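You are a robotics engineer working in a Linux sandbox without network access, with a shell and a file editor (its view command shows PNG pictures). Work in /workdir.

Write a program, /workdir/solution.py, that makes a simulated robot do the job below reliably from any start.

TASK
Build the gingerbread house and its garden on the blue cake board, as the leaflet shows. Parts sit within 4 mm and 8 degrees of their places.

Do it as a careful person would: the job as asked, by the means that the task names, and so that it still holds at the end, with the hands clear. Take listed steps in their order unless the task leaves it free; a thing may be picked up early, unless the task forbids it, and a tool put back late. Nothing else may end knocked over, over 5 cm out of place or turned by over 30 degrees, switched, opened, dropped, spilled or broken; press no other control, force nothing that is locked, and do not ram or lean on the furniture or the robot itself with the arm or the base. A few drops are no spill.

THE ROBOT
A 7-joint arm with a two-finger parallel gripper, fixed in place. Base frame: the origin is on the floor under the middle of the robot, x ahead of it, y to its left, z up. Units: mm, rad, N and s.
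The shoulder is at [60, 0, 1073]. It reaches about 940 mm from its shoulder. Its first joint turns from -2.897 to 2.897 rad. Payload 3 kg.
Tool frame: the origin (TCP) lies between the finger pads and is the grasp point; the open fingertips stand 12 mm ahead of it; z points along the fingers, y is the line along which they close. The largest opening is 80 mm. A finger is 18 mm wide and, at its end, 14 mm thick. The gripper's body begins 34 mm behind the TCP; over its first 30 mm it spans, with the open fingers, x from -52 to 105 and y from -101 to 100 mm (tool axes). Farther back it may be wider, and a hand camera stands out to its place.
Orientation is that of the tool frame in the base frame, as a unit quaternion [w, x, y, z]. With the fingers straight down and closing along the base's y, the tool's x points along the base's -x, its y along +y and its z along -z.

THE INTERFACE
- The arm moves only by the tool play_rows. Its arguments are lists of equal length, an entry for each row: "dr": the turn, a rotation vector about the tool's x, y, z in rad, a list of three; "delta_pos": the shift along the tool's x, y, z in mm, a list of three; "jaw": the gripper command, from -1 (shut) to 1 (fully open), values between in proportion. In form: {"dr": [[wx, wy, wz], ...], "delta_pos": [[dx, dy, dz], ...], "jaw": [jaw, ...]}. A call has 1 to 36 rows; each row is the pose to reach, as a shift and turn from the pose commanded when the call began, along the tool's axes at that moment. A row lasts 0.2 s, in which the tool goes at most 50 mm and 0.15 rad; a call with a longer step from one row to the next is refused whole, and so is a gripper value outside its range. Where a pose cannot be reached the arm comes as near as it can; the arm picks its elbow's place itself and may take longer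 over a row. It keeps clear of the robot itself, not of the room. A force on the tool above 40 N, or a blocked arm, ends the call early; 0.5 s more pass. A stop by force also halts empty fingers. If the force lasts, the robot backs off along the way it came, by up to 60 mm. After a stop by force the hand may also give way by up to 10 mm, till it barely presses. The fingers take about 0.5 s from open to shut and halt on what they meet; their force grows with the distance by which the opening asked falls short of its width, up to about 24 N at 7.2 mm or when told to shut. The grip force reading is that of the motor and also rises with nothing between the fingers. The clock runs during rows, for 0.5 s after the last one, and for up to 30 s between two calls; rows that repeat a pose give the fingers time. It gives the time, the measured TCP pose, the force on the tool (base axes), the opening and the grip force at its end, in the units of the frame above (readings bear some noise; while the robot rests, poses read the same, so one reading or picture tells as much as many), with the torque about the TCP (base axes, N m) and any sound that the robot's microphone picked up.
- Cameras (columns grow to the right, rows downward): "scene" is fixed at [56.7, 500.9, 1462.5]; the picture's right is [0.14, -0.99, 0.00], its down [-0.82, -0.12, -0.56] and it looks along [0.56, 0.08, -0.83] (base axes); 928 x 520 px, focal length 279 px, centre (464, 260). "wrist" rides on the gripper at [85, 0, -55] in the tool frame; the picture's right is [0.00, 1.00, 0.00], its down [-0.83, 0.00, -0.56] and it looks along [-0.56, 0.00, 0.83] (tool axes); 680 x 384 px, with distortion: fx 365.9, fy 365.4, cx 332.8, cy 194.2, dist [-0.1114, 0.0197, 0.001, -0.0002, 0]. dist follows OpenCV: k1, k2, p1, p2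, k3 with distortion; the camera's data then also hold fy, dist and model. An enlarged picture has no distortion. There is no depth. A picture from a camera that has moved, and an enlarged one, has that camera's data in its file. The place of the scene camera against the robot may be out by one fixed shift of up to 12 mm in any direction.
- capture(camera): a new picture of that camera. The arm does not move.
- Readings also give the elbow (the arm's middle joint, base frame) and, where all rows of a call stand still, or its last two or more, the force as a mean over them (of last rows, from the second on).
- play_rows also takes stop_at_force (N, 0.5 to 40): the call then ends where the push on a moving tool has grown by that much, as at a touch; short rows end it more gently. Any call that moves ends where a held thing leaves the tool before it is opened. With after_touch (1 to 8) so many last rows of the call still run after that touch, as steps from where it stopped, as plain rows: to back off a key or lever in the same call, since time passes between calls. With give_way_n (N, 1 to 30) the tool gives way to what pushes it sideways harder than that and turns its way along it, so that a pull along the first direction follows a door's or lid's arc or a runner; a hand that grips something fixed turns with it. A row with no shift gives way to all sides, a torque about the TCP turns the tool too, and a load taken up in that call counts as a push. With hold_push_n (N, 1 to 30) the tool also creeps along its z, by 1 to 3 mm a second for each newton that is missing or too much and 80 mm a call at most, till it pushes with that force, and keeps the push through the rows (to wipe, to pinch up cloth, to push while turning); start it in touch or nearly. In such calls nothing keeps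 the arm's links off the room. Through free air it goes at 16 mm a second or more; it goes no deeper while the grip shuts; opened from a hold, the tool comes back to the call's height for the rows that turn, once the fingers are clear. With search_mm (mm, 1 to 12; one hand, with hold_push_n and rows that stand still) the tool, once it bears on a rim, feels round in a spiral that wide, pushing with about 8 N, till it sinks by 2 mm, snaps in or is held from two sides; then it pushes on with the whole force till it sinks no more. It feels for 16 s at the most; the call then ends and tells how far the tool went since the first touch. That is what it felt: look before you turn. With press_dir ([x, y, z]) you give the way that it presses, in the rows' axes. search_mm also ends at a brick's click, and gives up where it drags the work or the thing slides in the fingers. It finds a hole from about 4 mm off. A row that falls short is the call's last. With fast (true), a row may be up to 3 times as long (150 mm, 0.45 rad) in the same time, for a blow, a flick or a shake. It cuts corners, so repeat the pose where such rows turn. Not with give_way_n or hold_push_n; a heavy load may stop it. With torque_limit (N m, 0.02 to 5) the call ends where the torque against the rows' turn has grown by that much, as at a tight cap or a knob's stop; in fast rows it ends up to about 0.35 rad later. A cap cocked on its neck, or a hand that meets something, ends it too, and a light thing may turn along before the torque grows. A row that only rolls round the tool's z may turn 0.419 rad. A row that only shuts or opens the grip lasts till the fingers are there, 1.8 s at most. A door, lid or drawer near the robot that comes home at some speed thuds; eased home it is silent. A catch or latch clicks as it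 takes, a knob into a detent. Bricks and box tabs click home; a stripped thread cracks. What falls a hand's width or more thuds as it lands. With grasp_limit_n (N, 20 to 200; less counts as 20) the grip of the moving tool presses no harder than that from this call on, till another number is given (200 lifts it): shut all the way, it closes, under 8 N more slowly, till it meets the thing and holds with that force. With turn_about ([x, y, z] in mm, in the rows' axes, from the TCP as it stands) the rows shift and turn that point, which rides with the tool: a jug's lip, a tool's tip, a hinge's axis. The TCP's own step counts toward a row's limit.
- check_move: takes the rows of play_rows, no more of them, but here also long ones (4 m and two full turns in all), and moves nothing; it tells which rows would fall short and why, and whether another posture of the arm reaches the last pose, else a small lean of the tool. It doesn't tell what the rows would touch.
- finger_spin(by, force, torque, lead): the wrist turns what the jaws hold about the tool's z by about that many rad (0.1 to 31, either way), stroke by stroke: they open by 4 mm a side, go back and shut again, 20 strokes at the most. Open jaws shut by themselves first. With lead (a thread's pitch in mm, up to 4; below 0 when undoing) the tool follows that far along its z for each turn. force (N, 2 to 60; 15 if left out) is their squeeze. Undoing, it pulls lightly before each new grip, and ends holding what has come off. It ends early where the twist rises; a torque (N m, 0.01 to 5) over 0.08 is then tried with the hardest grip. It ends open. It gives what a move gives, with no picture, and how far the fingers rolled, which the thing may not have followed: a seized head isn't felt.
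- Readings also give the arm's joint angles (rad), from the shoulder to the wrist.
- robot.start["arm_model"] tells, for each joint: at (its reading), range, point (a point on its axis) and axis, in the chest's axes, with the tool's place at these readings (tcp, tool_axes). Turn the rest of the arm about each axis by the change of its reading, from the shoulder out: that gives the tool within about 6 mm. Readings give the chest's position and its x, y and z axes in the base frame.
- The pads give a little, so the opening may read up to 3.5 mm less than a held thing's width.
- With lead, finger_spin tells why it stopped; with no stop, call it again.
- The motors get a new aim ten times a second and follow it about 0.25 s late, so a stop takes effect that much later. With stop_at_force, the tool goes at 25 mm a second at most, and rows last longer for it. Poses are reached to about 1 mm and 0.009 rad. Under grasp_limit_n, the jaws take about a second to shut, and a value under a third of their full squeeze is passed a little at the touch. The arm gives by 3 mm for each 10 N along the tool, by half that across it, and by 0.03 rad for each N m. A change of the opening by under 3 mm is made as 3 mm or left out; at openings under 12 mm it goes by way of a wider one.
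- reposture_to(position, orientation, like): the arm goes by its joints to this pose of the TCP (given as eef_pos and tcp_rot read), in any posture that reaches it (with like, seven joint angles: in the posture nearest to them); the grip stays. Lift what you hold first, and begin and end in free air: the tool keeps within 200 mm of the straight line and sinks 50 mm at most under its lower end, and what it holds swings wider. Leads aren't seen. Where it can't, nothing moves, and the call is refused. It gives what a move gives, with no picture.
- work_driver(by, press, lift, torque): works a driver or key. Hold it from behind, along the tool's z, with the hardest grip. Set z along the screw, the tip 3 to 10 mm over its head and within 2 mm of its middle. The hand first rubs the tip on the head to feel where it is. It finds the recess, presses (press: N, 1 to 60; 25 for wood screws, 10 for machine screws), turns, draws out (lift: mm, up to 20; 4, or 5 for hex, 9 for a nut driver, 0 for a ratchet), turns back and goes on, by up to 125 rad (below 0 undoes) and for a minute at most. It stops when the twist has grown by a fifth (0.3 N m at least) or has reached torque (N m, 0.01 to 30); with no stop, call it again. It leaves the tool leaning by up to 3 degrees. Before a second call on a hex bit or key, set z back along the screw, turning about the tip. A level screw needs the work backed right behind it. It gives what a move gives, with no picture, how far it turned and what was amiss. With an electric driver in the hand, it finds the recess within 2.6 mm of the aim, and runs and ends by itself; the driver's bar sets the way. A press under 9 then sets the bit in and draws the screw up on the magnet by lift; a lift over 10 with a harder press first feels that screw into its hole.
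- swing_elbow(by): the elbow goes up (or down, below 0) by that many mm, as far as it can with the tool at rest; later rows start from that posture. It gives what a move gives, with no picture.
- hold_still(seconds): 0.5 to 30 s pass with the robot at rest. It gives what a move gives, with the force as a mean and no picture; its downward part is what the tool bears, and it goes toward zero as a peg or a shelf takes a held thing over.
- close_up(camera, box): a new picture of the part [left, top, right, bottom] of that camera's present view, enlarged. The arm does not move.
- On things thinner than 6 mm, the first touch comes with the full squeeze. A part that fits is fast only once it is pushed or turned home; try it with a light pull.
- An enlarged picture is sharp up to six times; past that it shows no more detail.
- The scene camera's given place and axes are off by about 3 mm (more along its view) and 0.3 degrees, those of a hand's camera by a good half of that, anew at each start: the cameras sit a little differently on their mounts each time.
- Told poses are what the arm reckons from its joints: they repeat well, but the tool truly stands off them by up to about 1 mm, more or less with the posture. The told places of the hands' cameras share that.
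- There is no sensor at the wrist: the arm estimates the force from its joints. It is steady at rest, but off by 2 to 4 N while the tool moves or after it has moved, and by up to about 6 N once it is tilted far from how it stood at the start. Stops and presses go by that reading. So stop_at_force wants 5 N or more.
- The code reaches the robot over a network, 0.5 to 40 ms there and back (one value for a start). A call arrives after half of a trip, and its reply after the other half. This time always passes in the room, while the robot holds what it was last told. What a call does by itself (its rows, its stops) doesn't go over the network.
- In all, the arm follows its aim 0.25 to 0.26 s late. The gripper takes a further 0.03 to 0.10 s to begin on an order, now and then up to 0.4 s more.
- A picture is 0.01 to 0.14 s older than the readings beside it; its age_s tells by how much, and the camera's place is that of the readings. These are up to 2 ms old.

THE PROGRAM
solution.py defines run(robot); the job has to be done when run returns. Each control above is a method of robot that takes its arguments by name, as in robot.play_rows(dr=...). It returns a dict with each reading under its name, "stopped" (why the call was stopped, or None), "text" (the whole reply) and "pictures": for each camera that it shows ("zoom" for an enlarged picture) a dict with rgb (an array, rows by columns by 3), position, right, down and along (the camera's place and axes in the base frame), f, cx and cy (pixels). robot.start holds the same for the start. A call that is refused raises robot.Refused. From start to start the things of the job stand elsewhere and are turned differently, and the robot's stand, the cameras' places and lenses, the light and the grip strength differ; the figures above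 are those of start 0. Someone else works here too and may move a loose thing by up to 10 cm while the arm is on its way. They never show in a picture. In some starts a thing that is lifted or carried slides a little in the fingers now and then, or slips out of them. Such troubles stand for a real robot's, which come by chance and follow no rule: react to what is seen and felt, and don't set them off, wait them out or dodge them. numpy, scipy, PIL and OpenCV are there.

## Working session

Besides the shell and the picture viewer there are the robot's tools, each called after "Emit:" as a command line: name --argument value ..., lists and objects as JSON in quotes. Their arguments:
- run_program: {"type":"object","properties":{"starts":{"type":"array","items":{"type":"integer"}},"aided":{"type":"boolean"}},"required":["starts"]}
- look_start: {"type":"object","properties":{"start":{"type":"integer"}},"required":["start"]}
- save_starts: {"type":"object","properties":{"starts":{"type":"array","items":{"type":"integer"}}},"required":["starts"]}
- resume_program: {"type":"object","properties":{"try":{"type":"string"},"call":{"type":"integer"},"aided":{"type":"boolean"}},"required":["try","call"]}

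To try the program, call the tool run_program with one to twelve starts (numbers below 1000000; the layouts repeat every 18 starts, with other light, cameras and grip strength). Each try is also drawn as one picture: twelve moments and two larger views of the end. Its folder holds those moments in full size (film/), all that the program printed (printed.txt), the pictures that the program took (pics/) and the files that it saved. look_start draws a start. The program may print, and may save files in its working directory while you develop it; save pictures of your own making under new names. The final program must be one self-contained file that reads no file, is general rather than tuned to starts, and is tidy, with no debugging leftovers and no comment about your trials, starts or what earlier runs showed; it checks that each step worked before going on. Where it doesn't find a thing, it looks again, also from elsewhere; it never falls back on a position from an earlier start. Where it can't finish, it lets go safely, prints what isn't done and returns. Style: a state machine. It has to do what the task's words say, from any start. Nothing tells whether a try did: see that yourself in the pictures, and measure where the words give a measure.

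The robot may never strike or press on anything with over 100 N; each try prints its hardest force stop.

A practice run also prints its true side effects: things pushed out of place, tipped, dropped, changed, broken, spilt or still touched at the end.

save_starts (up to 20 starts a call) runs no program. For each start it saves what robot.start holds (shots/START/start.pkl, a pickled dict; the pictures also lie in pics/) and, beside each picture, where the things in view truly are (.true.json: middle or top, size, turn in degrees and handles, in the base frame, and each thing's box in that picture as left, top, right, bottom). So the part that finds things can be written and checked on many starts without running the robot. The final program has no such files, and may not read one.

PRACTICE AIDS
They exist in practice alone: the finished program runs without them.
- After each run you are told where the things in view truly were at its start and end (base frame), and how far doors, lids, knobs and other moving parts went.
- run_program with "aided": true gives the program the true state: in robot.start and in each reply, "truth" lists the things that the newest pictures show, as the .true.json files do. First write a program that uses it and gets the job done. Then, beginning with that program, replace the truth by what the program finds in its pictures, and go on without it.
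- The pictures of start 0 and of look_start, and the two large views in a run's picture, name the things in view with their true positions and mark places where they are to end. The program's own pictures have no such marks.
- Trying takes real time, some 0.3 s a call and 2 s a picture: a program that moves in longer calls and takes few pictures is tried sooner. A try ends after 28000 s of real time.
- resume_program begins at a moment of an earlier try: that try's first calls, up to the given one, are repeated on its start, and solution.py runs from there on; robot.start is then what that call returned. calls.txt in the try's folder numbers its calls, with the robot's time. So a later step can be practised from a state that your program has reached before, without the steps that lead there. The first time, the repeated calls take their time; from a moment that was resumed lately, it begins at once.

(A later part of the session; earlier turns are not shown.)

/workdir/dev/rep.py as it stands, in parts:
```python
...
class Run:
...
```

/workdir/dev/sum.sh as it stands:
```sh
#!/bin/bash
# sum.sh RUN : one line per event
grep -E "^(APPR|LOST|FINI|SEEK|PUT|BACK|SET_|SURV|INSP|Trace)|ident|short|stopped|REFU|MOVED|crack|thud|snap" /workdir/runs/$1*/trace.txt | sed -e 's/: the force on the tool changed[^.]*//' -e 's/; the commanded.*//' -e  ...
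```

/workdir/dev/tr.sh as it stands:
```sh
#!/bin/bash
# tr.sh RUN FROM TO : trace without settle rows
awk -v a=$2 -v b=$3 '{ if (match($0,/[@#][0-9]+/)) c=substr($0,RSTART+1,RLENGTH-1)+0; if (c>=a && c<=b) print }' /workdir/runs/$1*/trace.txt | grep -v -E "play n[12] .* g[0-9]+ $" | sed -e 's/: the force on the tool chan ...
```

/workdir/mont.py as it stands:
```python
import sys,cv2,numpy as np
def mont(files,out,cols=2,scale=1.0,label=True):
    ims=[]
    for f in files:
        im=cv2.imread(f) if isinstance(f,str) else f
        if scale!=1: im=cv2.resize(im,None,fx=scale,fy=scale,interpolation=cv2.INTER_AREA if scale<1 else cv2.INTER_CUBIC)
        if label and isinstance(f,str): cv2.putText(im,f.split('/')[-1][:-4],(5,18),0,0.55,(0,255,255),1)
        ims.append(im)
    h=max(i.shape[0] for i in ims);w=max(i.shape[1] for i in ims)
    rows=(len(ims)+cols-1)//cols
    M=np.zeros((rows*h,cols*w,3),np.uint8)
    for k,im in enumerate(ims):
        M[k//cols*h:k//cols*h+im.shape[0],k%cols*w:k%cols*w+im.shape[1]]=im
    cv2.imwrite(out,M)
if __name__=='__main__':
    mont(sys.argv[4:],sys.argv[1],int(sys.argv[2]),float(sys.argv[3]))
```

```bash
cd /workdir; dev/sum.sh 025_start9 130 | tail -25; echo ------; dev/sum.sh 025_start14 130 | tail -25; cat dev/lib.py
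```

```text
ident roof [219,220] [0.9,0.9] [0.2 0.1 0.4|-0.1 -0.1 -0.1] 
AP @221 roof [7.7 0 23.4|0 -12.0 0] open 42/42 try 1
ident roof [251,252] [0.92,0.91] [0.1 0.2 0.8|-0.3 -0.2 0.1] 
AP @253 chimney [-0.6 0 34.9|-18.8 0 179.0] open 40/40 try 1
held chimney [271] as 0.76 best 0.93 MOVED [0 0.5 -1.1|0 0.4 0.1] 
ident chimney [281,282] [0.85,0.85] [0.1 0.4 0|-0.4 0 0.1] 
AP @283 dark tree [0 0 54.0|0 0 90.0] open 48/48 try 1
held dark tree [304] as 0.65 best 0.83 MOVED [-0.6 0.5 -0.7|0 -0.2 0] 
#309 play n11 d[0,0,15.0] f[-0.7,-0.4,2.5] w33.2 g12 STOP 11
ident dark tree [315,316] [0.85,0.85] [0.3 0.5 0|-0.1 -0.1 -0.2] 
AP @317 dark tree [0 0.6 53.9|-9.4 9.4 89.6] open 48/48 try 1
held dark tree [335,336] as 0.69 best 0.80 MOVED [-0.9 0.4 -0.3|-0.3 0.3 0.1] 
ident dark tree [348,349] [0.86,0.87] [-0.1 -0.3 -0.1|-0.2 0 -0.3] 
AP @350 pale tree [0 1.1 53.8|-17.3 -17.3 -88.8] open 48/42 try 1
ident pale tree [390,391] [0.92,0.92] [0 0.3 0.1|0 0.2 -0.3] 
AP @392 pale tree [0 1.1 53.8|-17.3 -17.3 -88.8] open 48/42 try 1
ident pale tree [436,437] [0.91,0.91] [-0.1 0.2 0|-0.2 0 -0.4] 
AP @438 purple gumdrop [0.8 -0.8 20.8|25.8 -10.7 133.0] open 34/34 drop 4.0 try 1
ident purple gumdrop [471,472] [0.8,0.83] [-1.9 1.6 0.1|-0.3 0 -0.1] 
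AP @473 yellow gumdrop [-0.4 -1.0 20.8|13.0 -19.4 66.6] open 34/34 drop 4.0 try 1
ident yellow gumdrop [508,509] [0.85,0.88] [1.8 1.5 0.1|-0.1 0.1 0.2] 
AP @510 orange gumdrop [0 -1.1 20.8|17.3 -17.3 88.8] open 34/34 drop 2.0 try 1
SEEK @519 
ident orange gumdrop [523,526,530] [0,0,0.72,0.73,0.73,0.73,0.73,0.74,0.53,0.52,0.66,0.58,0.61,0.69] at[792.5 179.5 750.6|89.6 11.
FINISH @536 
------
#331 play n11 d[-0.2,0.1,15.6] f[1.0,1.6,0.9] w33.2 g7 STOP 11
ident dark tree [337,338] [0.81,0.81] [0 -0.4 0|0.5 0 0] 
AP @339 dark tree [0 0.6 53.9|-9.4 9.4 89.6] open 48/48 try 1
ident dark tree [369,370] [0.8,0.8] [-0.2 0.1 0|0 0 0.1] 
AP @371 pale tree [0 -1.5 53.6|23.5 -23.5 87.8] open 48/42 try 1
held pale tree [405] as 0.84 best 0.92 MOVED [0.1 -0.4 -0.6|0.4 0.5 0] 
ident pale tree [410,411] [0.89,0.89] [0.1 -0.1 0|0.2 0 0.5] 
AP @412 pale tree [0 1.1 53.8|-17.3 -17.3 -88.8] open 48/42 try 1
held pale tree [435] as 0.86 best 0.94 MOVED [-1.1 -0.3 -0.2|-0.1 0.2 0] 
ident pale tree [459,460] [0.93,0.92] [-0.4 -0.3 0.1|0 0 -0.3] 
AP @461 purple gumdrop [0.4 1.0 20.8|-21.6 -14.4 -110.9] open 34/34 drop 4.0 try 1
ident purple gumdrop [492,493] [0.78,0.79] [0 -2.3 0.1|0.3 0 0.4] 
AP @494 orange gumdrop [0.8 0.8 20.8|-25.8 -10.7 -133.0] open 34/34 drop 2.0 try 1
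SEEK @499 
ident orange gumdrop [503,506,510] [0,0,0.57,0.68,0.65,0.67,0.69,0.71,0.67,0.74,0.68,0.75,0.53,0.52] at[602.2 140.0 749.9|7.7 -124
AP @511 yellow gumdrop [0 -1.1 20.8|17.3 -17.3 88.8] open 34/34 drop 4.0 try 1
ident yellow gumdrop [542,543] [0.8,0.85] [0.7 -0.2 2.2|-7.7 -5.8 5.1] 
SEEK @543 
ident yellow gumdrop [546,549,553] [0.78,0.81,0.71,0.83,0.6,0.6,0.58,0.67,0.24,0.67,0.4,0.71,0.39,0.67,0.35,0.62] [0.9 -0.8 2.5|-7
AP @554 yellow gumdrop [-0.7 -1.7 20.4|21.8 -32.6 65.0] open 34/34 drop 4.0 try 2
held yellow gumdrop [571,572] as 0.34 best 0.60 MOVED [-0.2 -0.2 -1.0|0 0.2 0] 
ident yellow gumdrop [583,584] [0.8,0.85] [0.9 0 1.2|-8.2 1.1 2.5] 
SEEK @584 
ident yellow gumdrop [587,590,595] [0.7,0.77,0.76,0.78,0.65,0.78,0.63,0.79,0.66,0.75,0.68,0.77,0.58,0.66,0.58,0.63] [0.7 0.7 0.4|-
FINISH @601 
import sys,pickle,time,glob; sys.path[:0]=['/workdir']
from mont import mont
import importlib.util
def build(files=None):
    fs=sorted(glob.glob('/workdir/src/*.py')) if files is None else files
    return '\n'.join(open(f).read() for f in fs)
for f in sorted(glob.glob('/workdir/src/*.py')): exec(compile(open(f).read(),f,'exec'))
def rT(T): t=twist(T); return np.r_[np.round(t[:3],1),np.round(np.degrees(t[3:]),1)].tolist()
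def load(s):
    L=pickle.load(open(f'/workdir/data/s_{s}/log.pkl','rb')); D={p['tag']:p for p in L}; return D,L[0]['truth']
def overlay(view,bodies,others=(),s=1,gain=1.2):
    im=cv2.resize(np.clip(view.rgb[:,:,::-1]*gain,0,255).astype(np.uint8),None,fx=s,fy=s)
    for b in bodies:
        m=Marks(view,b,list(bodies)+list(others),2)
        for i,p in enumerate(m.pixels):
            good=(m.qualities[i]*(np.abs(m.offsets[i])<max(0.6,m.scale[i]))).max()>0.3
            cv2.circle(im,tuple(np.round((p*s-0.5)*16).astype(int)),12,((0,255,0) if m.weights[i]>.5 else (255,255,0)) if good else (0,0,255),-1,cv2.LINE_AA,4)
    return im
```

```bash
cd /workdir; dev/tr.sh 025_start9 505 540; ls runs/025_start9 runs/025_start9/film; cat runs/025_start9/printed.txt; echo; dev/tr.sh 025_start14 490 512
```

```text
   #505 play n7 d[-9.4,0,-23.2] f[0.3,0.3,1.7] w33.2 g0 
CHECK @505 t782 real1102 yellow gumdrop off [0 0 0|0 0 0]
   #507 play n14 d[1.9,16.8,-102.6] f[0.3,-0.4,0.5] w33.2 g0 
  fit board [508,509] 0.79 [0 1.3 0.7|0 0 0.1] err[-0.3,-0.5,1.4] 0 t0
  ident yellow gumdrop [508,509] True [0.85,0.88] [1.8 1.5 0.1|-0.1 0.1 0.2] 
CHOOSE @509 t785 real1106 
APPROACH @510 t785 real1128 orange gumdrop grip [0 -1.1 20.8|17.3 -17.3 88.8] open 34/34 drop 2.0 try 1
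   #511 play n3 d[0,0,0] f[0.3,-0.3,0.5] w33.2 g0 
   #513 play n19 d[-319.0,-234.2,62.9] f[0.2,-0.5,1.7] w33.2 g0 
   #514 swin n0 d[0] f[0.6,-0.6,1.1] w33.2 g0 
  fit orange gumdrop [515,516] 0.97 [-1.1 -0.6 -0.7|0.1 -0.1 1.6]
  fit orange gumdrop [515,516] 0.97 [0 0.9 0.2|0 0 1.0]
GRASP @516 t802 real1133 
   #517 play n3 d[18.3,1.3,47.1] f[-0.1,0.7,1.5] w33.2 g0 
  fit orange gumdrop [518,519] 01 [0 0 0|0 0 0]
SEEK @519 t803 real1135 
   #521 play n14 d[-10.0,24.3,-223.0] f[0.4,-0.2,0.5] w33.2 g0 
   #522 swin n0 d[0] f[0.3,-0.6,1.3] w33.2 g0 
   #525 play n18 d[-43.0,-70.7,-4.0] f[0.7,-0.4,0.9] w33.2 g0 
   #528 play n16 d[-66.1,33.8,-6.5] f[0.8,-1.5,-0.2] w33.2 g0 
   #529 play n15 d[3.9,66.2,0.1] f[0.6,-2.2,1.2] w33.2 g0 
  fit tray [523,526,530] 0.60 [-2.0 -0.2 0.5|0 0 0]
  ident orange gumdrop [523,526,530] True [0,0,0.72,0.73,0.73,0.73,0.73,0.74,0.53,0.52,0.66,0.58,0.61,0.69] at[792.5 179.5 750.6|89.6 11.2 1
CHOOSE @530 t819 real1149 
FINISH @536 t819 real1289 
   #538 play n28 d[117.0,-289.7,-12.2] f[1.1,-1.1,0.8] w33.2 g0 
runs/025_start9:
calls.txt
film
film.png
log.pkl
pics
printed.txt
solution.py
trace.txt

runs/025_start9/film:
00_0s.png
01_30s.png
02_84s.png
03_107s.png
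04_154s.png
05_198s.png
06_281s.png
07_351s.png
08_492s.png
09_615s.png
10_834s.png
11_906s.png
Not done: orange gumdrop, fence, fence, candy stick, candy stick
real 1294 s, sim 906 s, calls 538

   #491 play n13 d[3.5,-12.4,-102.9] f[-0.3,1.9,0] w33.6 g0 
  fit board [492,493] 0.76 [0.2 0.5 0.3|0 0 0] err[0.6,0.1,0.9] -0 t0
  ident purple gumdrop [492,493] True [0.78,0.79] [0 -2.3 0.1|0.3 0 0.4] 
CHOOSE @493 t736 real1059 
APPROACH @494 t736 real1108 orange gumdrop grip [0.8 0.8 20.8|-25.8 -10.7 -133.0] open 34/34 drop 2.0 try 1
   #495 play n3 d[0,0,0] f[-0.3,1.9,-0.1] w33.6 g0 
   #497 play n14 d[192.8,163.3,61.5] f[1.5,1.2,0.6] w33.6 g0 
  fit orange gumdrop [498,499] 00 [0.1 -0.1 0|0 0 0]
SEEK @499 t765 real1113 
   #501 play n19 d[-64.5,21.3,-63.7] f[-1.2,1.0,0.7] w33.6 g0 
   #502 play n18 d[11.1,52.3,-65.6] f[-0.5,0.8,0.4] w33.6 g0 
   #505 play n18 d[-42.9,-70.4,-4.2] f[1.0,1.2,-1.1] w33.6 g0 
   #508 play n16 d[-66.1,33.7,-6.5] f[-0.1,0.9,0.7] w33.6 g0 
   #509 play n15 d[4.3,66.4,0.3] f[0,1.4,0.7] w33.6 g0 
  fit tray [503,506,510] 0.58 [-1.8 1.6 0.6|0 0 -0.1]
  ident orange gumdrop [503,506,510] True [0,0,0.57,0.68,0.65,0.67,0.69,0.71,0.67,0.74,0.68,0.75,0.53,0.52] at[602.2 140.0 749.9|7.7 -124.7 
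CHOOSE @510 t785 real1132 
APPROACH @511 t785 real1153 yellow gumdrop grip [0 -1.1 20.8|17.3 -17.3 88.8] open 34/34 drop 4.0 try 1
   #512 play n3 d[0,0,0] f[0,1.5,0.7] w33.6 g0 
```

```bash
cd /workdir/dev; python3 rep.py 025_start9 3 0.75 r4 r519 523 r526 r530 530 2>&1 | tail -3; python3 - <<'E'
from rep import *
for run in ('025_start9','025_start14'):
    r=Run(run)
    print(sorted(r.V)[:8], sorted(r.V)[-12:])
    last=None
    for i in sorted(r.V):
        for t in r.V[i][10] or []:
            if 'orange' in t['name']:
                s=(np.round(t['centre']).tolist(),t['tilt'])
                if s!=last: print(run,i,r.V[i][8],s)
                last=s
E
```

```text
    e=s.V[i]; f=s.files[i]; p=json.load(open(f[:-3]+'json')); p['rgb']=np.array(Image.open(f).convert('RGB'))
      ~~~^^^
KeyError: 4
[1, 5, 8, 11, 15, 18, 21, 24] [499, 502, 503, 508, 509, 515, 516, 518, 519, 523, 526, 530]
[1, 5, 8, 11, 14, 18, 21, 24] [563, 571, 572, 574, 575, 577, 578, 583, 584, 587, 590, 595]
```

```bash
cd /workdir/dev; python3 rep.py 025_start9 3 0.75 r515 r518 r523 r526 r530 530 2>&1 | tail -3; python3 - <<'E'
from rep import *
r=Run('025_start9')
print([ (t['name'],t['centre']) for t in r.V[530][10]])
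E
```

```text
[('cake board', [527.0, 301.0, 754.0]), ('gingerbread gable', [525.0, 299.0, 806.0]), ('gingerbread wall', [519.0, 365.0, 783.0]), ('gingerbread roof', [526.0, 359.0, 843.0]), ('dark tree biscuit', [584.0, 207.0, 789.0]), ('pale tree biscuit', [584.0, 207.0, 793.0]), ('fence wafer', [145.0, 463.0, 767.0]), ('candy stick', [301.0, 382.0, 778.0]), ('gingerbread gable', [585.0, 358.0, 806.0]), ('gingerbread wall', [591.0, 292.0, 783.0]), ('gingerbread roof', [585.0, 299.0, 843.0]), ('dark tree biscuit', [433.0, 358.0, 789.0]), ('pale tree biscuit', [433.0, 357.0, 793.0]), ('fence wafer', [208.0, 399.0, 767.0]), ('candy stick', [339.0, 419.0, 778.0]), ('chocolate door', [512.0, 285.0, 777.0])]
```

View /workdir/m.png

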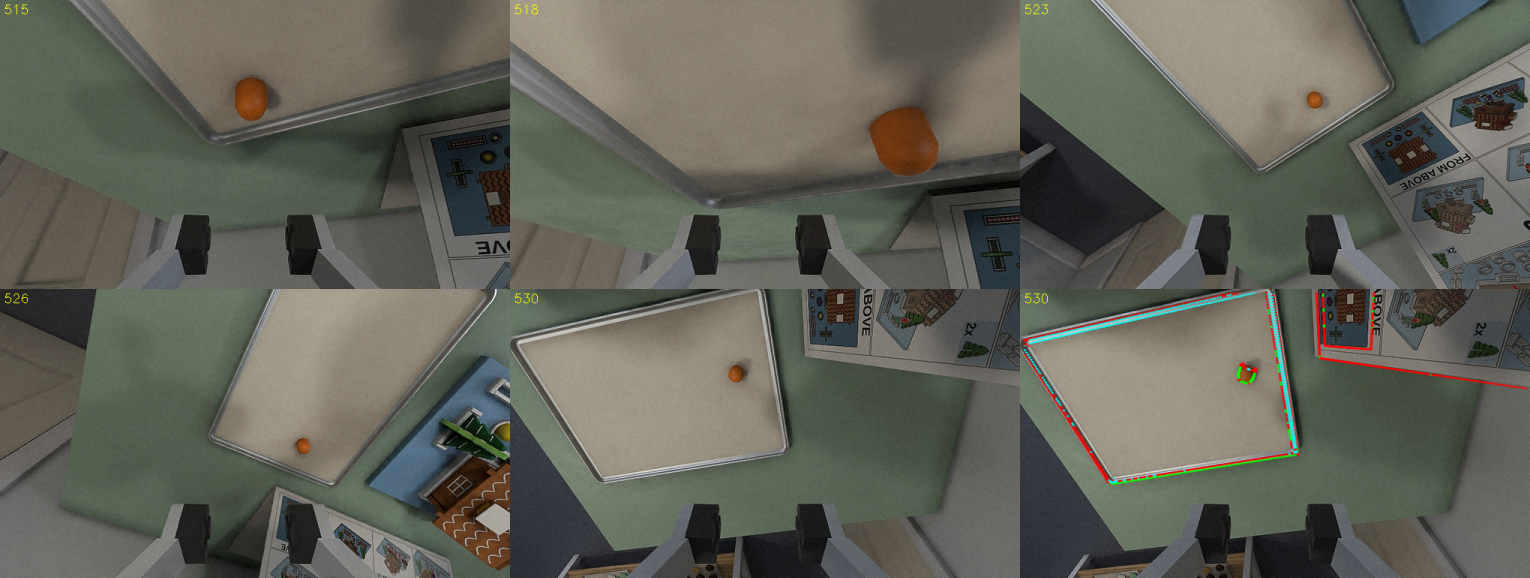

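```bash
cd /workdir; dev/tr.sh 025_start14 511 602; cd dev; python3 rep.py 025_start14 3 0.75 r530 531 r533 534 r536 537 r542 r543 543 2>&1 | tail -3;  python3 - <<'E'
from rep import *
r=Run('025_start14')
print([ (i,r.V[i][8]) for i in sorted(r.V) if i>510])
E
```

```text
APPROACH @511 t785 real1153 yellow gumdrop grip [0 -1.1 20.8|17.3 -17.3 88.8] open 34/34 drop 4.0 try 1
   #512 play n3 d[0,0,0] f[0,1.5,0.7] w33.6 g0 
   #514 play n21 d[40.5,53.3,89.7] f[0.5,0.9,2.3] w33.6 g0 
   #515 play n20 d[-47.5,24.6,88.4] f[0.1,1.7,0.4] w33.6 g0 
  fit yellow gumdrop [516,517] 0.96 [0.1 -0.2 -1.0|1.8 0.3 -0.8]
  fit yellow gumdrop [516,517] 0.96 [0 0.7 0.1|0 0 -0.1]
GRASP @517 t810 real1161 
   #518 play n3 d[18.9,-0.3,47.4] f[0.7,1.1,1.6] w33.6 g0 
  fit yellow gumdrop [519,520] 0.91 [-0.1 0.8 0.1|0 0 0]
   #521 play n8 d[7.9,0,19.5] f[0.2,0.3,1.6] w33.6 g0 
   #523 play n3 d[0,0,0] f[0.4,0.7,1.0] w21.6 g0 
   #524 play n3 d[0,0,0] f[0.4,0.6,1.0] w17.4 g9 
LIFT @524 t817 real1166 
   #525 play n6 d[-6.0,0,-14.8] f[-1.0,1.8,-0.3] w17.4 g9 
   #526 play n5 d[-9.4,0,-23.2] f[-0.1,1.0,0.4] w17.4 g8 
CARRY @526 t821 real1170 
   #528 play n10 d[-111.2,19.3,35.0] f[-0.4,1.3,0.8] w17.4 g9 
  held yellow gumdrop [529,530] as 0.70 best 0.71  
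  fit board [529] 0.81 [-0.8 -0.5 0.5|0 -0.1 0.1] err[0.5,-0.8,1.1] -0 t0
INSERT @530 t823 real1174 
   #531 play n6 d[8.2,0,20.3] f[0.3,1.8,-1.1] w17.4 g9 
  held yellow gumdrop [532,533] as 0.63 best 0.64  
  fit board [532] 0.77 [0.3 0.1 0.6|0 -0.1 0] err[0.5,-0.5,1.2] -0 t0
   #535 play n8 d[3.9,0,9.8] f[-2.3,1.4,3.1] w17.4 g9 
  held yellow gumdrop [536,537] as 0.42 best 0.48  
  fit board [536] 0.70 [-0.1 -0.2 0.3|0 0 0] err[0.7,-0.7,0.9] -0 t0
RELEASE @537 t830 real1185 yellow gumdrop off [0.1 0 4.9|0.1 0.1 0.1]
   #538 play n3 d[0,0,0] f[-0.5,1.7,0.6] w33.4 g0 
   #539 play n7 d[-9.4,0,-23.2] f[0.9,1.3,0.3] w33.4 g0 
CHECK @539 t834 real1190 yellow gumdrop off [0 0 0|0 0 0]
   #541 play n11 d[5.1,5.4,-104.0] f[0.4,1.5,0.7] w33.4 g0 
  fit board [542,543] 0.75 [0.3 0.6 0.4|0 0 -0.1] err[0.4,-0.2,1.0] -0 t0
  ident yellow gumdrop [542,543] True [0.8,0.85] [0.7 -0.2 2.2|-7.7 -5.8 5.1] 
SEEK @543 t836 real1194 
   #545 play n23 d[-46.4,79.3,-98.1] f[0.8,2.1,-0.3] w33.4 g0 
   #548 play n18 d[-43.2,-70.7,-4.1] f[-0.3,1.3,-0.8] w33.4 g0 
   #551 play n16 d[-66.1,33.8,-6.4] f[-0.6,0.9,-0.8] w33.4 g0 
   #552 play n15 d[4.4,66.5,0] f[1.4,2.1,2.1] w33.4 g0 
  fit board [546,549,553] 0.71 [0 0.5 0.1|0 -0.1 0] err[0,0.1,0.7] -0 t0
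  ident yellow gumdrop [546,549,553] True [0.78,0.81,0.71,0.83,0.6,0.6,0.58,0.67,0.24,0.67,0.4,0.71,0.39,0.67,0.35,0.62] [0.9 -0.8 2.5|-7.8 
CHOOSE @553 t854 real1214 
APPROACH @554 t854 real1233 yellow gumdrop grip [-0.7 -1.7 20.4|21.8 -32.6 65.0] open 34/34 drop 4.0 try 2
   #555 play n3 d[0,0,0] f[1.3,2.1,2.1] w33.4 g0 
   #557 play n20 d[-47.4,-1.0,44.4] f[0.7,0.9,-0.5] w33.4 g0 
   #558 play n19 d[11.4,-62.1,86.3] f[0.6,1.3,0.8] w33.4 g0 
  fit board [559,560] 0.84 [-0.7 -0.7 0.1|0 0 0.1] err[0.1,-0.9,0.7] -0 t0
  fit yellow gumdrop [559,560] 0.91 [0 0.3 0|-0.1 0 -0.1]
GRASP @560 t875 real1242 
   #561 play n3 d[25.0,7.3,39.7] f[0.3,1.1,0.1] w33.4 g0 
  fit yellow gumdrop [562,563] 0.83 [0.2 0.2 0.1|0 0 -0.1]
   #564 play n8 d[11.7,3.2,18.9] f[-0.3,1.0,0] w33.4 g0 
   #565 play n3 d[0,0,0] f[-0.5,0.8,0.1] w21.4 g0 
   #566 play n3 d[0,0,0] f[-0.5,0.8,0] w17.6 g10 
LIFT @566 t882 real1248 
   #567 play n6 d[-8.3,-2.3,-13.5] f[0,1.0,0.2] w17.6 g10 
   #568 play n5 d[-12.9,-3.5,-21.1] f[-0.2,1.9,-1.3] w17.6 g10 
CARRY @568 t885 real1252 
   #570 play n12 d[5.4,-2.0,5.5] f[-0.1,1.8,0.6] w17.6 g10 
  held yellow gumdrop [571,572] as 0.34 best 0.60 MOVED [-0.2 -0.2 -1.0|0 0.2 0] 
  fit board [571] 0.82 [0.5 -0.4 0.2|0 0 -0.1] err[0.7,-0.8,0.8] -0 t0
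INSERT @572 t888 real1257 
   #573 play n6 d[14.1,0,18.6] f[0.5,1.8,0.5] w17.6 g9 
  held yellow gumdrop [574,575] as 0.48 best 0.52  
  fit board [574] 0.72 [0.1 -0.2 0.1|0 0 0] err[0.9,-0.9,0.7] -0 t0
   #576 play n7 d[5.9,0,7.9] f[-0.2,1.5,0.7] w17.6 g10 
  held yellow gumdrop [577,578] as 0.25 best 0.44  
  fit board [577] 0.67 [-0.3 -0.2 -0.1|0 0 0.1] err[0.8,-1.2,0.6] -0 t0
RELEASE @578 t894 real1267 yellow gumdrop off [0.3 0 4.9|-0.1 -0.2 -0.1]
   #579 play n3 d[0,0,0] f[-0.1,1.3,0.5] w33.6 g0 
   #580 play n7 d[-15.3,-0.1,-20.3] f[0.4,1.3,-0.8] w33.6 g0 
CHECK @580 t898 real1272 yellow gumdrop off [0 0 0|0 0 0]
   #582 play n18 d[-27.6,21.5,-98.8] f[0.9,1.9,-1.3] w33.6 g0 
  fit board [583,584] 0.72 [0.3 1.3 0.3|0 0 -0.1] err[0,-0.1,1.0] -0 t0
  ident yellow gumdrop [583,584] True [0.8,0.85] [0.9 0 1.2|-8.2 1.1 2.5] 
SEEK @584 t902 real1276 
   #586 play n19 d[-17.5,73.9,-98.2] f[0.1,2.4,0.9] w33.6 g0 
   #589 play n18 d[-43.0,-71.0,-4.0] f[-1.1,3.1,0.6] w33.6 g0 
   #592 play n16 d[-66.1,33.7,-6.4] f[1.2,2.0,1.1] w33.6 g0 
   #593 play n15 d[4.1,66.6,-0.1] f[0.2,2.4,-0.1] w33.6 g0 
   #594 swin n0 d[0] f[0.3,2.6,-1.0] w33.6 g0 
  fit board [587,590,595] 0.71 [0.4 0.3 0|0 -0.1 0.1] err[0,0.4,0.7] -0 t0
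  ident yellow gumdrop [587,590,595] True [0.7,0.77,0.76,0.78,0.65,0.78,0.63,0.79,0.66,0.75,0.68,0.77,0.58,0.66,0.58,0.63] [0.7 0.7 0.4|-0.3
CHOOSE @595 t920 real1294 
FINISH @601 t920 real1411 
    e=s.V[i]; f=s.files[i]; p=json.load(open(f[:-3]+'json')); p['rgb']=np.array(Image.open(f).convert('RGB'))
      ~~~^^^
KeyError: 531
[(516, 'approach'), (517, 'approach'), (519, 'grasp'), (520, 'grasp'), (529, 'carry'), (530, 'carry'), (532, 'insert'), (533, 'insert'), (536, 'insert'), (537, 'insert'), (542, 'check'), (543, 'check'), (546, 'seek'), (549, 'seek'), (553, 'seek'), (559, 'approach'), (560, 'approach'), (562, 'grasp'), (563, 'grasp'), (571, 'carry'), (572, 'carry'), (574, 'insert'), (575, 'insert'), (577, 'insert'), (578, 'insert'), (583, 'check'), (584, 'check'), (587, 'seek'), (590, 'seek'), (595, 'seek')]
```

```bash
cd /workdir/dev; python3 rep.py 025_start14 3 0.75 r532 r533 533 r536 r537 537 r542 r543 543 r578 r584 584 2>&1 | tail -3
```

```text
(no output)
```

View /workdir/m.png

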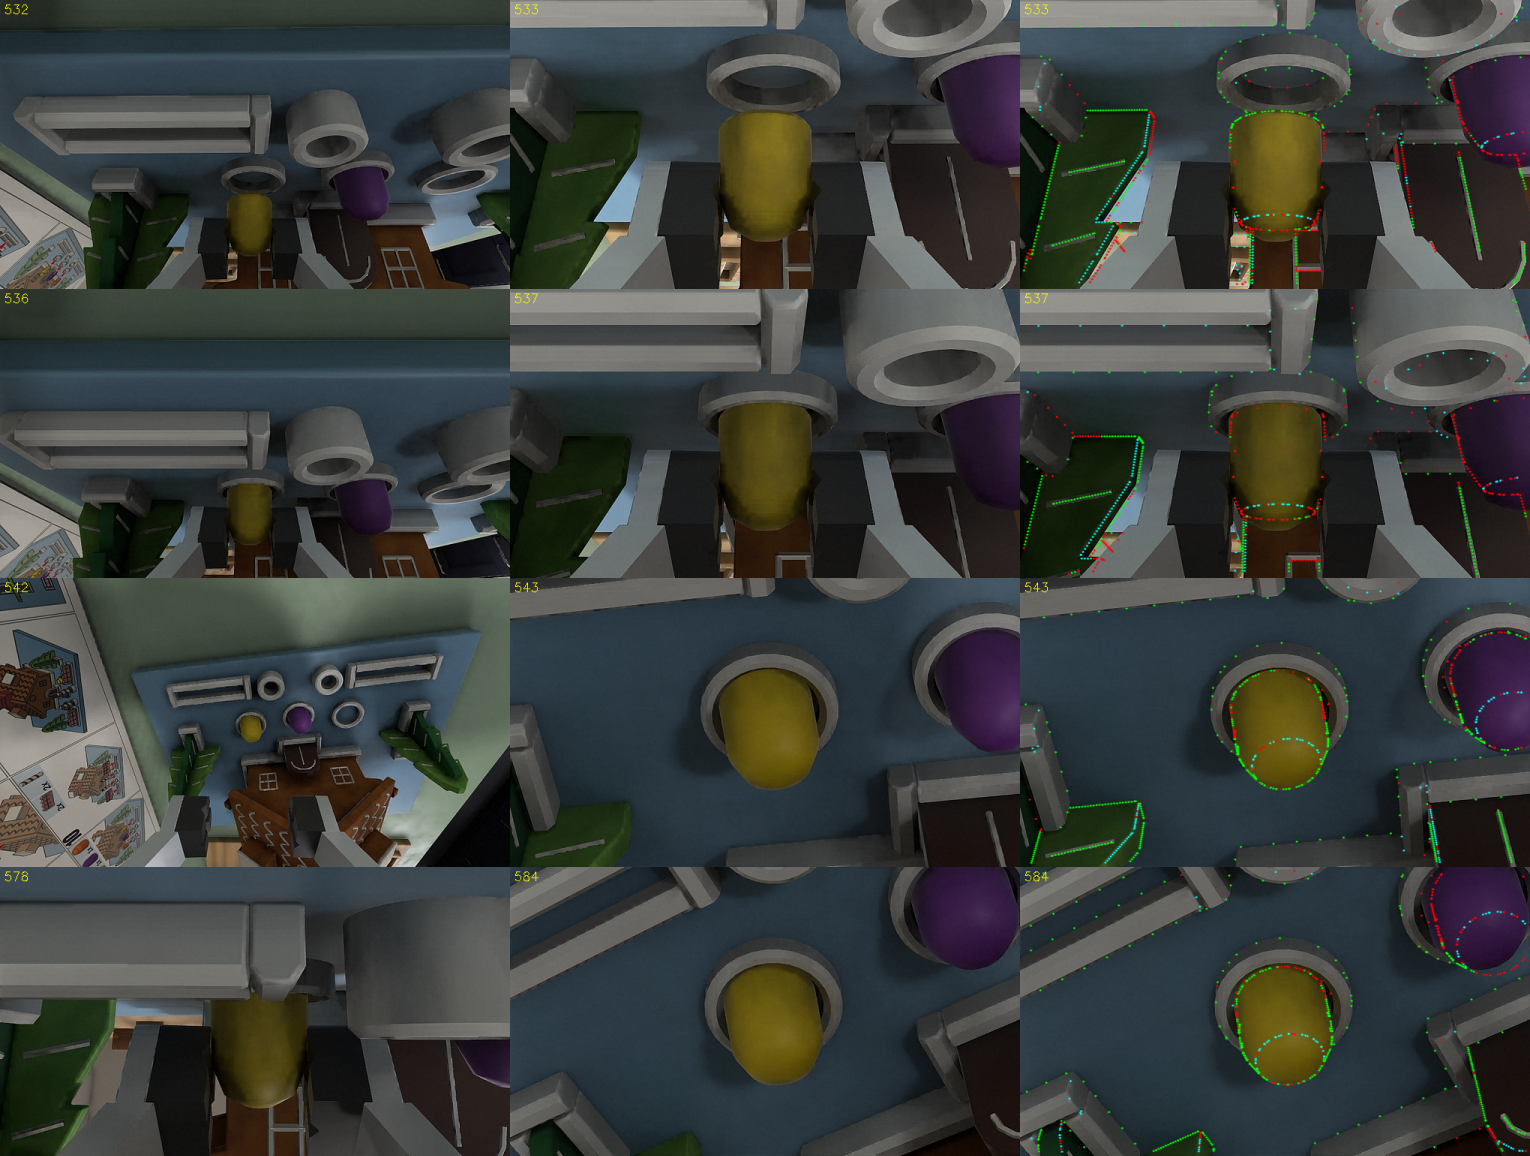

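```bash
cd /workdir/dev; cat ex11.py | head -70; python3 - <<'E'
from rep import *
for run in ('025_start0','025_start8','025_start4','025_start15'):
    r=Run(run)
    prev=None; n=0
    for i in sorted(r.C):
        e=r.C[i]
        if e[2]=='play_rows':
            j=(e[3]['jaw'][-1]+1)*40
            if abs(j-59.3)<0.05 and prev and abs((prev[3]['jaw'][-1]+1)*40-62.2)<0.05:
                a,b=prev[4],e[4]
                print(run,i,'pre w%.1f g%.1f f%s t%.1f'%(a['width'],a['grasp_force'],a['force'],a['time_s']-pp[4]['time_s']),'-> w%.1f g%.1f f%s t%.2f'%(b['width'],b['grasp_force'],b['force'],b['time_s']-a['time_s']),b.get('heard'),b['stopped'])
                if b.get('heard') and n==0: print(b['text']); n=1
            pp=prev; prev=e
E
```

```text
def _exp(self):
    arm, table = self.arm, self.table
    variant = int(table.board.T[0,3] > 504 or table.board.T[0,3] < 0)
    out=[f'variant {variant}']
    def jaw(o, **k):
        arm.opening=float(np.clip(o,0,80)); r=arm.robot.play_rows(**arm._rows([arm.commanded]*3),**k); arm._note(r)
        if r['stopped']: arm.commanded=arm.T
        return r
    def test(part, G, mode, squeezes, ref, label):
        class K: pass
        obstacles=table.others(part)
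        G=[g for g in G if strain(part.T@g.pose)<np.inf]
        G=sorted(G,key=lambda g:strain(part.T@g.pose)+g.cost)[:60]
        G=[(room_for_hand(part.T@g.pose,Z,g.width,obstacles),g) for g in G[:40]]
        G=[(c+strain(part.T@g.pose)+g.cost,o,g) for (c,o),g in G if c<np.inf and arm.reaches(easy_pose(bearing(part.centre)),shifted(part.T@g.pose,Z*70),part.T@g.pose)]
        if not G: out.append(f'{part.name} no grip'); return
        _,o,grip=min(G,key=lambda t:t[0]); w=grip.width
        arm.jaws(o)
        if not self.travel(shifted(part.T@grip.pose,Z*70)): out.append(f'{part.name} no way'); return
        views=self.look_at(part)
        ok=(table.follow(part.carrier,views,6) and table.refit(part,views,SNUG,3)) if part.carrier else table.refit_loose(part,views)
        if not ok: out.append(f'{part.name} not seen'); return
        arm.settle(shifted(part.T@grip.pose,Z*35)); arm.creep(-Z*35,3); arm.settle(part.T@grip.pose)
        line=f'{part.name} {label} w{w} o{o}:'
        for tag,pre,a,limit in squeezes:
            if pre: jaw(pre,grasp_limit_n=limit)
            if mode=='fly':
                arm.opening=float(a); r=arm.robot.play_rows(**arm._rows([shifted(arm.commanded,Z*0.6*(-1)**len(line))]),grasp_limit_n=limit); arm._note(r)
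            else: r=jaw(a,grasp_limit_n=limit)
            line+=' %s>%.1f/%.1f'%(tag,r['width'],r['grasp_force'])
            if r['stopped']: line+='STOP'; arm.commanded=arm.T
            if 'heard' in r['text']: line+='CRASH'; break
            if mode!='fly': jaw(o)
        out.append(line); jaw(o,grasp_limit_n=200); arm.creep(Z*50,5)
    def of(n): return [p for p in table.parts if n in p.name and p.found]
    F=of('fence')
    test(F[0],grips(60,BY_EDGES,[(0,0,23)],SLIGHT),'',[('two62',62.2,59.3,200)]*14+[('lim62',62.2,59.3,20)]*10+[('direct',0,59.3,200)]*10,0,'edges')
    test(F[1],grips(7,BY_FACES,[(-18,0,28),(18,0,28)],STEEP),'',[('two10',10,6.3,200)]*14+[('lim10',10,6.3,20)]*10+[('direct',0,6.3,200)]*10,0,'faces')
    S=of('stick')[0]
    test(S,S.kind.grips,'',[('full',0,0,200)],0,'')
    D=of('door')[0]
    test(D,D.kind.grips,'fly',[('%g'%a,p,a,200) for a in (28.4,27,25) for p in (80,74,68,60,52,44,36)],0,'')
    open('squeeze.txt','w').write('\n'.join(out)+'\n')
Job.choose=_exp
025_start0 569 pre w62.6 g0.0 f[1.3, -0.3, 0.9] t1.3 -> w59.9 g0.0 f[1.1, -0.1, 1.1] t1.70 crash None
time_s: 880.7
eef_pos: [-31.3, 569.9, 781.1]
tcp_rot: [0.003, 0.925, 0.38, 0.001]
force: [1.1, -0.1, 1.1]
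mean force: [1.1, -0.25, 0.93]
torque: [0.18, -0.01, -0.01]
width: 59.9
grasp_force: 0.0
joint angles: [1.895, 0.585, -0.154, 2.087, 0.178, 0.483, -2.313]
elbow: [-5.9, 234.0, 1291.1]
joints allow a turn about the tool's z of: [0.873, -2.094]
chest position: [-0.0, 0.0, 1073.0]
chest axes: [[1.0, 0.0, 0.0], [0.0, 1.0, 0.0], [0.0, 0.0, 1.0]]
heard: crash
025_start0 596 pre w61.9 g0.1 f[-0.4, -1.0, 1.4] t1.3 -> w59.9 g2.6 f[-0.4, -0.8, 1.5] t1.20 None None
025_start8 595 pre w62.6 g0.1 f[-0.4, 1.0, 0.0] t1.3 -> w59.9 g0.2 f[-0.4, 0.9, 0.1] t1.70 crash None
time_s: 939.7
eef_pos: [77.2, 531.8, 781.0]
tcp_rot: [-0.002, 0.899, 0.438, 0.003]
force: [-0.4, 0.9, 0.1]
mean force: [-0.41, 1.01, -0.03]
torque: [-0.15, 0.27, 0.05]
width: 59.9
grasp_force: 0.2
joint angles: [1.189, 0.522, 0.307, 2.25, -0.393, 0.41, -2.229]
elbow: [121.0, 219.0, 1308.0]
joints allow a turn about the tool's z of: [4.538, -1.92]
chest position: [-0.1, 0.2, 1072.9]
chest axes: [[1.0, 0.0, 0.0], [0.0, 1.0, 0.0], [0.0, 0.0, 1.0]]
heard: crash
025_start8 622 pre w61.9 g0.0 f[0.6, 2.2, -1.7] t1.1 -> w59.9 g3.2 f[0.6, 2.2, -1.7] t1.10 None None
025_start8 656 pre w61.9 g0.0 f[1.1, 1.9, 0.5] t1.4 -> w58.9 g0.0 f[1.1, 1.9, 0.6] t1.10 None None
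025_start8 685 pre w61.9 g0.1 f[1.3, 2.0, 0.0] t1.1 -> w58.9 g0.1 f[1.2, 2.2, 0.0] t1.10 None None
025_start8 738 pre w61.9 g0.1 f[0.9, 1.9, 1.1] t1.4 -> w58.9 g0.1 f[0.7, 1.9, 1.1] t1.10 None None
025_start8 769 pre w61.9 g0.0 f[1.4, 1.6, -0.1] t1.3 -> w58.9 g0.0 f[1.4, 1.5, 0.0] t1.10 None None
025_start4 578 pre w61.8 g0.0 f[-1.6, 0.0, 0.0] t1.4 -> w60.0 g2.3 f[-1.6, 0.1, 0.1] t1.10 None None
025_start4 616 pre w62.0 g0.0 f[-1.5, 0.6, -0.3] t1.4 -> w60.0 g1.7 f[-1.5, 0.6, -0.3] t1.10 None None
025_start15 653 pre w62.4 g0.0 f[1.0, 0.6, 1.0] t1.5 -> w59.8 g2.1 f[1.0, 0.6, 1.0] t1.20 None None
025_start15 684 pre w61.8 g0.1 f[0.7, -0.5, -0.9] t1.2 -> w59.8 g3.6 f[0.7, -0.5, -0.9] t1.10 None None
```

```bash
cd /workdir/dev; python3 - <<'E'
from rep import *
import collections
rows=[]
for d in sorted(glob.glob('/workdir/runs/025_*')):
    r=Run(d); J=[r.C[i] for i in sorted(r.C) if r.C[i][2]!='check_move']
    name=None; S=r.S
    for a,b,c in zip(J,J[1:],J[2:]):
        if not(b[2]==c[2]==a[2]=='play_rows'): continue
        ja,jb,jc=[(e[3]['jaw'][-1]+1)*40 for e in (a,b,c)]
        if ja>jb>jc and len(b[3]['jaw'])==3:
            rows.append((round(jb,1),round(jc,1),d[-7:],c[1],ja,b[4]['width'],b[4]['grasp_force'],b[4]['time_s']-a[4]['time_s'],c[4]['width'],c[4]['grasp_force'],c[4]['time_s']-b[4]['time_s'],c[4].get('heard')))
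G=collections.defaultdict(list)
for x in rows: G[x[:2]].append(x)
for k in sorted(G):
    print(k)
    print('   ',' '.join('%s:%.1f/%.0f(%.1f)>%.1f/%.0f(%.1f)'%(x[2].split('t')[-1],x[5],x[6],x[7],x[8],x[9],x[10]) for x in G[k]))
E
```

```text
(9.2, 2.8)
    0:9.1/0(1.4)>6.1/21(1.7) 0:10.1/0(1.3)>6.0/10(1.8) 0:10.0/0(1.3)>6.6/12(1.3) 0:9.1/0(1.3)>6.5/22(1.3) 10:9.9/0(1.3)>6.7/17(1.1) 10:9.0/0(1.4)>5.8/15(1.3) 14:8.5/0(1.3)>6.2/31(1.6) 14:8.6/0(1.4)>6.2/15(2.0) 14:8.6/0(1.3)>5.6/13(2.0) 14:9.2/0(1.3)>6.6/14(1.4) 15:8.6/0(1.3)>5.1/11(1.9) 15:10.2/0(1.3)>6.4/17(1.4) 15:9.0/0(1.4)>6.4/18(1.3) 15:9.0/0(1.3)>6.4/18(1.9) 15:9.0/0(1.3)>5.4/11(1.8) 15:9.0/0(1.4)>5.1/13(1.5) 4:9.5/0(1.3)>6.5/19(1.3) 4:9.0/0(1.4)>6.5/20(1.1) 4:9.0/0(1.4)>6.5/18(1.3) 4:8.8/0(1.4)>6.2/19(1.5) 6:10.2/0(1.3)>6.7/9(1.3) 8:9.8/0(1.3)>6.0/15(1.8) 8:10.0/0(1.3)>6.6/16(1.4) 8:9.2/0(1.4)>6.6/16(1.3) 8:9.2/0(1.4)>6.6/14(1.3) 9:10.0/0(1.1)>6.2/28(1.7) 9:8.4/0(1.3)>6.5/19(1.5) 9:8.9/0(1.3)>6.2/28(1.5) 9:10.0/0(1.3)>6.2/28(1.3)
(14.2, 8.8)
    15:13.8/0(1.3)>12.2/16(1.3) 15:14.1/0(1.3)>11.5/14(1.2) 4:14.0/0(1.1)>12.0/8(1.5) 4:14.0/0(1.3)>12.0/8(1.2)
(21.7, 15.3)
    0:21.3/0(1.4)>17.7/6(1.3) 0:21.7/0(1.3)>17.6/7(1.3) 0:21.6/0(1.3)>17.6/7(1.3) 14:21.2/0(1.3)>17.5/8(1.4) 14:21.6/0(1.3)>17.4/9(1.2) 14:21.4/0(1.4)>17.6/10(1.3) 15:21.1/0(1.3)>17.3/10(1.2) 15:21.4/0(1.3)>17.6/9(1.3) 15:21.4/0(1.4)>17.3/11(1.3) 4:22.2/0(1.3)>17.5/8(1.4) 4:21.5/0(1.3)>17.5/8(1.3) 4:21.8/0(1.3)>17.8/9(1.3) 8:22.2/0(1.3)>17.8/10(1.4) 8:21.7/0(1.4)>17.6/10(1.3) 8:21.6/0(1.1)>17.8/10(1.3) 8:21.7/0(1.3)>17.8/11(1.4) 9:22.1/0(1.3)>17.3/11(1.1) 9:21.3/0(1.1)>17.3/11(1.6)
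(28.2, 24.0)
    0:28.0/0(1.3)>27.2/10(1.3) 14:28.4/0(1.3)>26.0/5(1.2) 15:27.8/0(1.2)>25.9/9(1.1) 4:28.2/0(1.5)>26.0/6(1.3) 8:28.6/0(1.4)>26.0/9(1.1) 9:28.1/0(1.3)>25.9/9(1.8)
(30.2, 25.3)
    0:30.5/0(1.4)>28.0/11(1.3) 0:30.1/0(1.3)>28.0/9(1.4) 14:30.2/0(1.4)>28.1/13(1.3) 14:30.1/0(1.4)>28.4/14(1.1) 15:30.1/0(1.4)>28.2/14(1.1) 15:30.1/0(1.3)>27.8/15(1.4) 4:30.5/0(1.4)>28.5/10(1.1) 4:30.5/0(1.4)>28.2/9(1.3) 8:30.4/0(1.3)>27.8/12(1.3) 8:30.0/1(1.3)>27.6/14(1.3) 9:30.2/0(1.4)>27.8/13(1.8) 9:30.0/0(1.4)>27.8/13(1.3)
(31.7, 26.2)
    0:31.5/0(1.4)>29.5/10(1.1) 14:31.6/0(1.2)>29.2/13(1.3) 15:31.4/0(1.1)>29.1/15(1.1) 4:31.2/0(1.1)>29.5/10(1.3) 8:31.6/0(1.3)>29.3/14(1.3) 9:31.3/0(1.4)>29.2/15(1.1)
(35.7, 31.0)
    0:35.2/0(1.3)>33.2/7(1.2) 0:35.2/0(1.4)>33.2/7(1.1) 0:35.2/0(1.3)>33.2/8(1.4) 0:35.2/0(1.1)>33.2/7(1.3) 14:36.0/0(1.3)>33.1/8(1.3) 14:35.2/0(1.3)>33.4/10(1.2) 14:35.3/0(1.3)>33.4/7(1.4) 14:35.4/0(1.3)>33.4/7(1.4) 15:35.8/0(1.4)>33.0/8(1.1) 15:35.8/0(1.3)>33.3/10(1.4) 15:35.5/0(1.3)>33.3/6(1.4) 15:35.2/0(1.3)>33.3/8(1.4) 4:36.0/0(1.3)>33.2/6(1.3) 4:35.2/0(1.3)>33.5/8(1.1) 4:35.5/0(1.4)>33.5/7(1.1) 4:35.5/0(1.3)>33.5/7(1.4) 8:36.0/0(1.4)>33.1/8(1.1) 8:36.1/0(1.3)>33.2/8(1.3) 8:36.2/0(1.3)>33.4/8(1.2) 8:36.2/0(1.3)>33.2/8(1.4) 9:35.9/0(1.3)>33.2/12(1.3) 9:36.2/0(1.3)>33.2/12(1.3) 9:36.2/0(1.3)>33.2/12(1.3) 9:35.1/0(1.3)>33.2/12(1.1)
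(62.2, 59.3)
    0:62.6/0(1.3)>59.9/0(1.7) 0:61.9/0(1.3)>59.9/3(1.2) 15:62.4/0(1.5)>59.8/2(1.2) 15:61.8/0(1.2)>59.8/4(1.1) 4:61.8/0(1.4)>60.0/2(1.1) 4:62.0/0(1.4)>60.0/2(1.1) 8:62.6/0(1.3)>59.9/0(1.7) 8:61.9/0(1.1)>59.9/3(1.1) 8:61.9/0(1.4)>58.9/0(1.1) 8:61.9/0(1.1)>58.9/0(1.1) 8:61.9/0(1.4)>58.9/0(1.1) 8:61.9/0(1.3)>58.9/0(1.1)
```

```bash
cd /workdir/dev; python3 - <<'E'
from rep import *
import collections
for d in sorted(glob.glob('/workdir/runs/024_*')):
    r=Run(d); J=[r.C[i] for i in sorted(r.C) if r.C[i][2]!='check_move']
    out=[]
    for a,b,c in zip(J,J[1:],J[2:]):
        if not(b[2]==c[2]==a[2]=='play_rows'): continue
        ja,jb,jc=[(e[3]['jaw'][-1]+1)*40 for e in (a,b,c)]
        if abs(jc-59.3)<.05 and jb>60:
            out.append('%.1f>%.1f/%.0f(%.1f)'%(b[4]['width'],c[4]['width'],c[4]['grasp_force'],c[4]['time_s']-b[4]['time_s']))
    print(d[-7:],' '.join(out))
E
```

```text
_start1 61.9>60.0/4(1.2) 61.9>60.0/4(1.1) 61.9>60.0/3(1.2) 61.9>60.0/4(1.1) 61.9>60.0/4(1.2) 61.9>60.0/4(1.1) 61.9>60.0/4(1.2) 61.9>60.0/4(1.1) 61.9>60.0/4(1.2) 61.9>60.0/4(1.1) 61.9>60.0/4(1.2) 61.9>60.0/4(1.1) 61.9>60.0/3(1.2) 61.9>60.0/4(1.1) 63.8>60.0/4(1.4) 61.9>60.0/4(1.1) 63.8>60.0/4(1.2) 61.9>60.0/4(1.2) 63.8>60.0/4(1.4) 61.9>60.0/4(1.2) 63.8>60.0/4(1.6) 63.8>60.0/5(1.4) 61.9>60.0/3(1.1) 63.8>60.0/4(1.2) 74.1>60.0/4(1.4) 74.1>60.0/4(1.4) 74.1>60.0/4(1.4) 74.1>60.0/4(1.4) 74.1>60.0/4(1.4) 74.1>60.0/4(1.4) 74.1>60.0/4(1.4) 74.1>60.0/4(1.4) 74.1>60.0/4(1.8) 74.1>60.0/4(1.4)
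_start2 62.0>60.1/3(1.2) 62.0>60.1/2(1.2) 62.0>60.1/2(1.1) 62.0>60.1/2(1.1) 62.0>60.1/2(1.1) 62.0>60.1/2(1.1) 62.0>60.1/2(1.1) 62.0>60.1/2(1.2) 62.0>60.1/2(1.2) 62.0>60.1/2(1.2) 62.0>60.1/2(1.2) 62.0>60.1/3(1.1) 62.0>60.1/2(1.1) 62.0>60.1/2(1.1) 62.0>60.1/2(1.2) 62.0>60.1/1(1.2) 62.0>60.1/2(1.2) 62.0>59.1/0(1.2)
_start3 61.9>59.9/2(1.1) 61.9>59.9/2(1.1) 61.9>59.9/2(1.2) 61.9>59.9/3(1.1) 61.9>59.9/2(1.1) 61.9>59.9/2(1.1) 61.9>59.9/2(1.1) 61.9>59.9/3(1.1) 61.9>59.9/3(1.2) 61.9>59.9/2(1.1) 61.9>59.9/2(1.1) 61.9>59.9/2(1.2) 61.9>59.9/2(1.1) 61.9>59.9/2(1.1) 62.6>57.1/0(1.2)
_start5 62.0>60.1/4(1.1) 62.0>60.1/4(1.1) 62.0>60.1/4(1.1) 62.0>60.1/5(1.1) 62.0>60.1/4(1.1) 62.0>60.1/5(1.1) 62.0>60.1/5(1.2) 62.0>60.1/4(1.1) 62.0>60.1/4(1.1) 62.0>60.1/4(1.1) 62.0>60.1/4(1.1) 62.0>60.1/5(1.1) 62.0>60.1/5(1.1) 62.0>60.1/4(1.1) 62.0>60.1/5(1.1) 62.0>60.1/5(1.1) 62.0>60.1/4(1.1) 61.9>60.1/5(1.1) 62.0>60.1/5(1.2) 61.9>60.1/5(1.1) 61.9>60.1/5(1.1) 62.0>60.1/4(1.1) 62.0>60.1/5(1.0) 62.3>60.1/3(1.1) 74.0>60.1/4(1.5) 74.0>60.1/5(1.3) 74.0>60.1/5(1.5) 74.0>60.1/5(1.3) 74.0>60.1/5(1.4) 74.0>60.1/4(1.3) 74.0>60.1/5(1.3) 74.0>60.1/5(1.1) 74.0>60.1/5(1.3) 74.0>60.1/4(1.3)
_start7 62.0>60.1/4(1.1) 62.1>60.1/4(1.1) 62.1>60.1/3(1.2) 62.1>60.1/4(1.1) 62.1>60.1/4(1.1) 62.1>60.1/4(1.1) 62.1>60.1/3(1.2) 62.1>60.1/4(1.2) 62.1>60.1/4(1.1) 62.1>60.1/4(1.1) 62.1>60.1/4(1.1) 62.1>60.1/4(1.1) 62.1>60.1/4(1.2) 62.0>60.1/4(1.2) 62.0>60.1/4(1.1) 62.3>60.1/0(1.6)
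_start9 62.1>59.9/3(1.1) 62.1>59.9/3(1.1) 62.1>59.9/4(1.1) 62.1>59.9/4(1.1) 62.1>59.9/3(1.1) 62.1>59.9/3(1.1) 62.1>59.9/3(1.1) 62.1>59.9/3(1.1) 62.1>59.9/3(1.1) 62.1>59.9/4(1.1) 62.1>59.9/3(1.1) 62.1>59.9/3(1.1) 62.1>59.9/3(1.0) 62.1>59.9/3(1.1) 62.1>59.9/3(1.1) 62.4>59.9/0(1.6)
```

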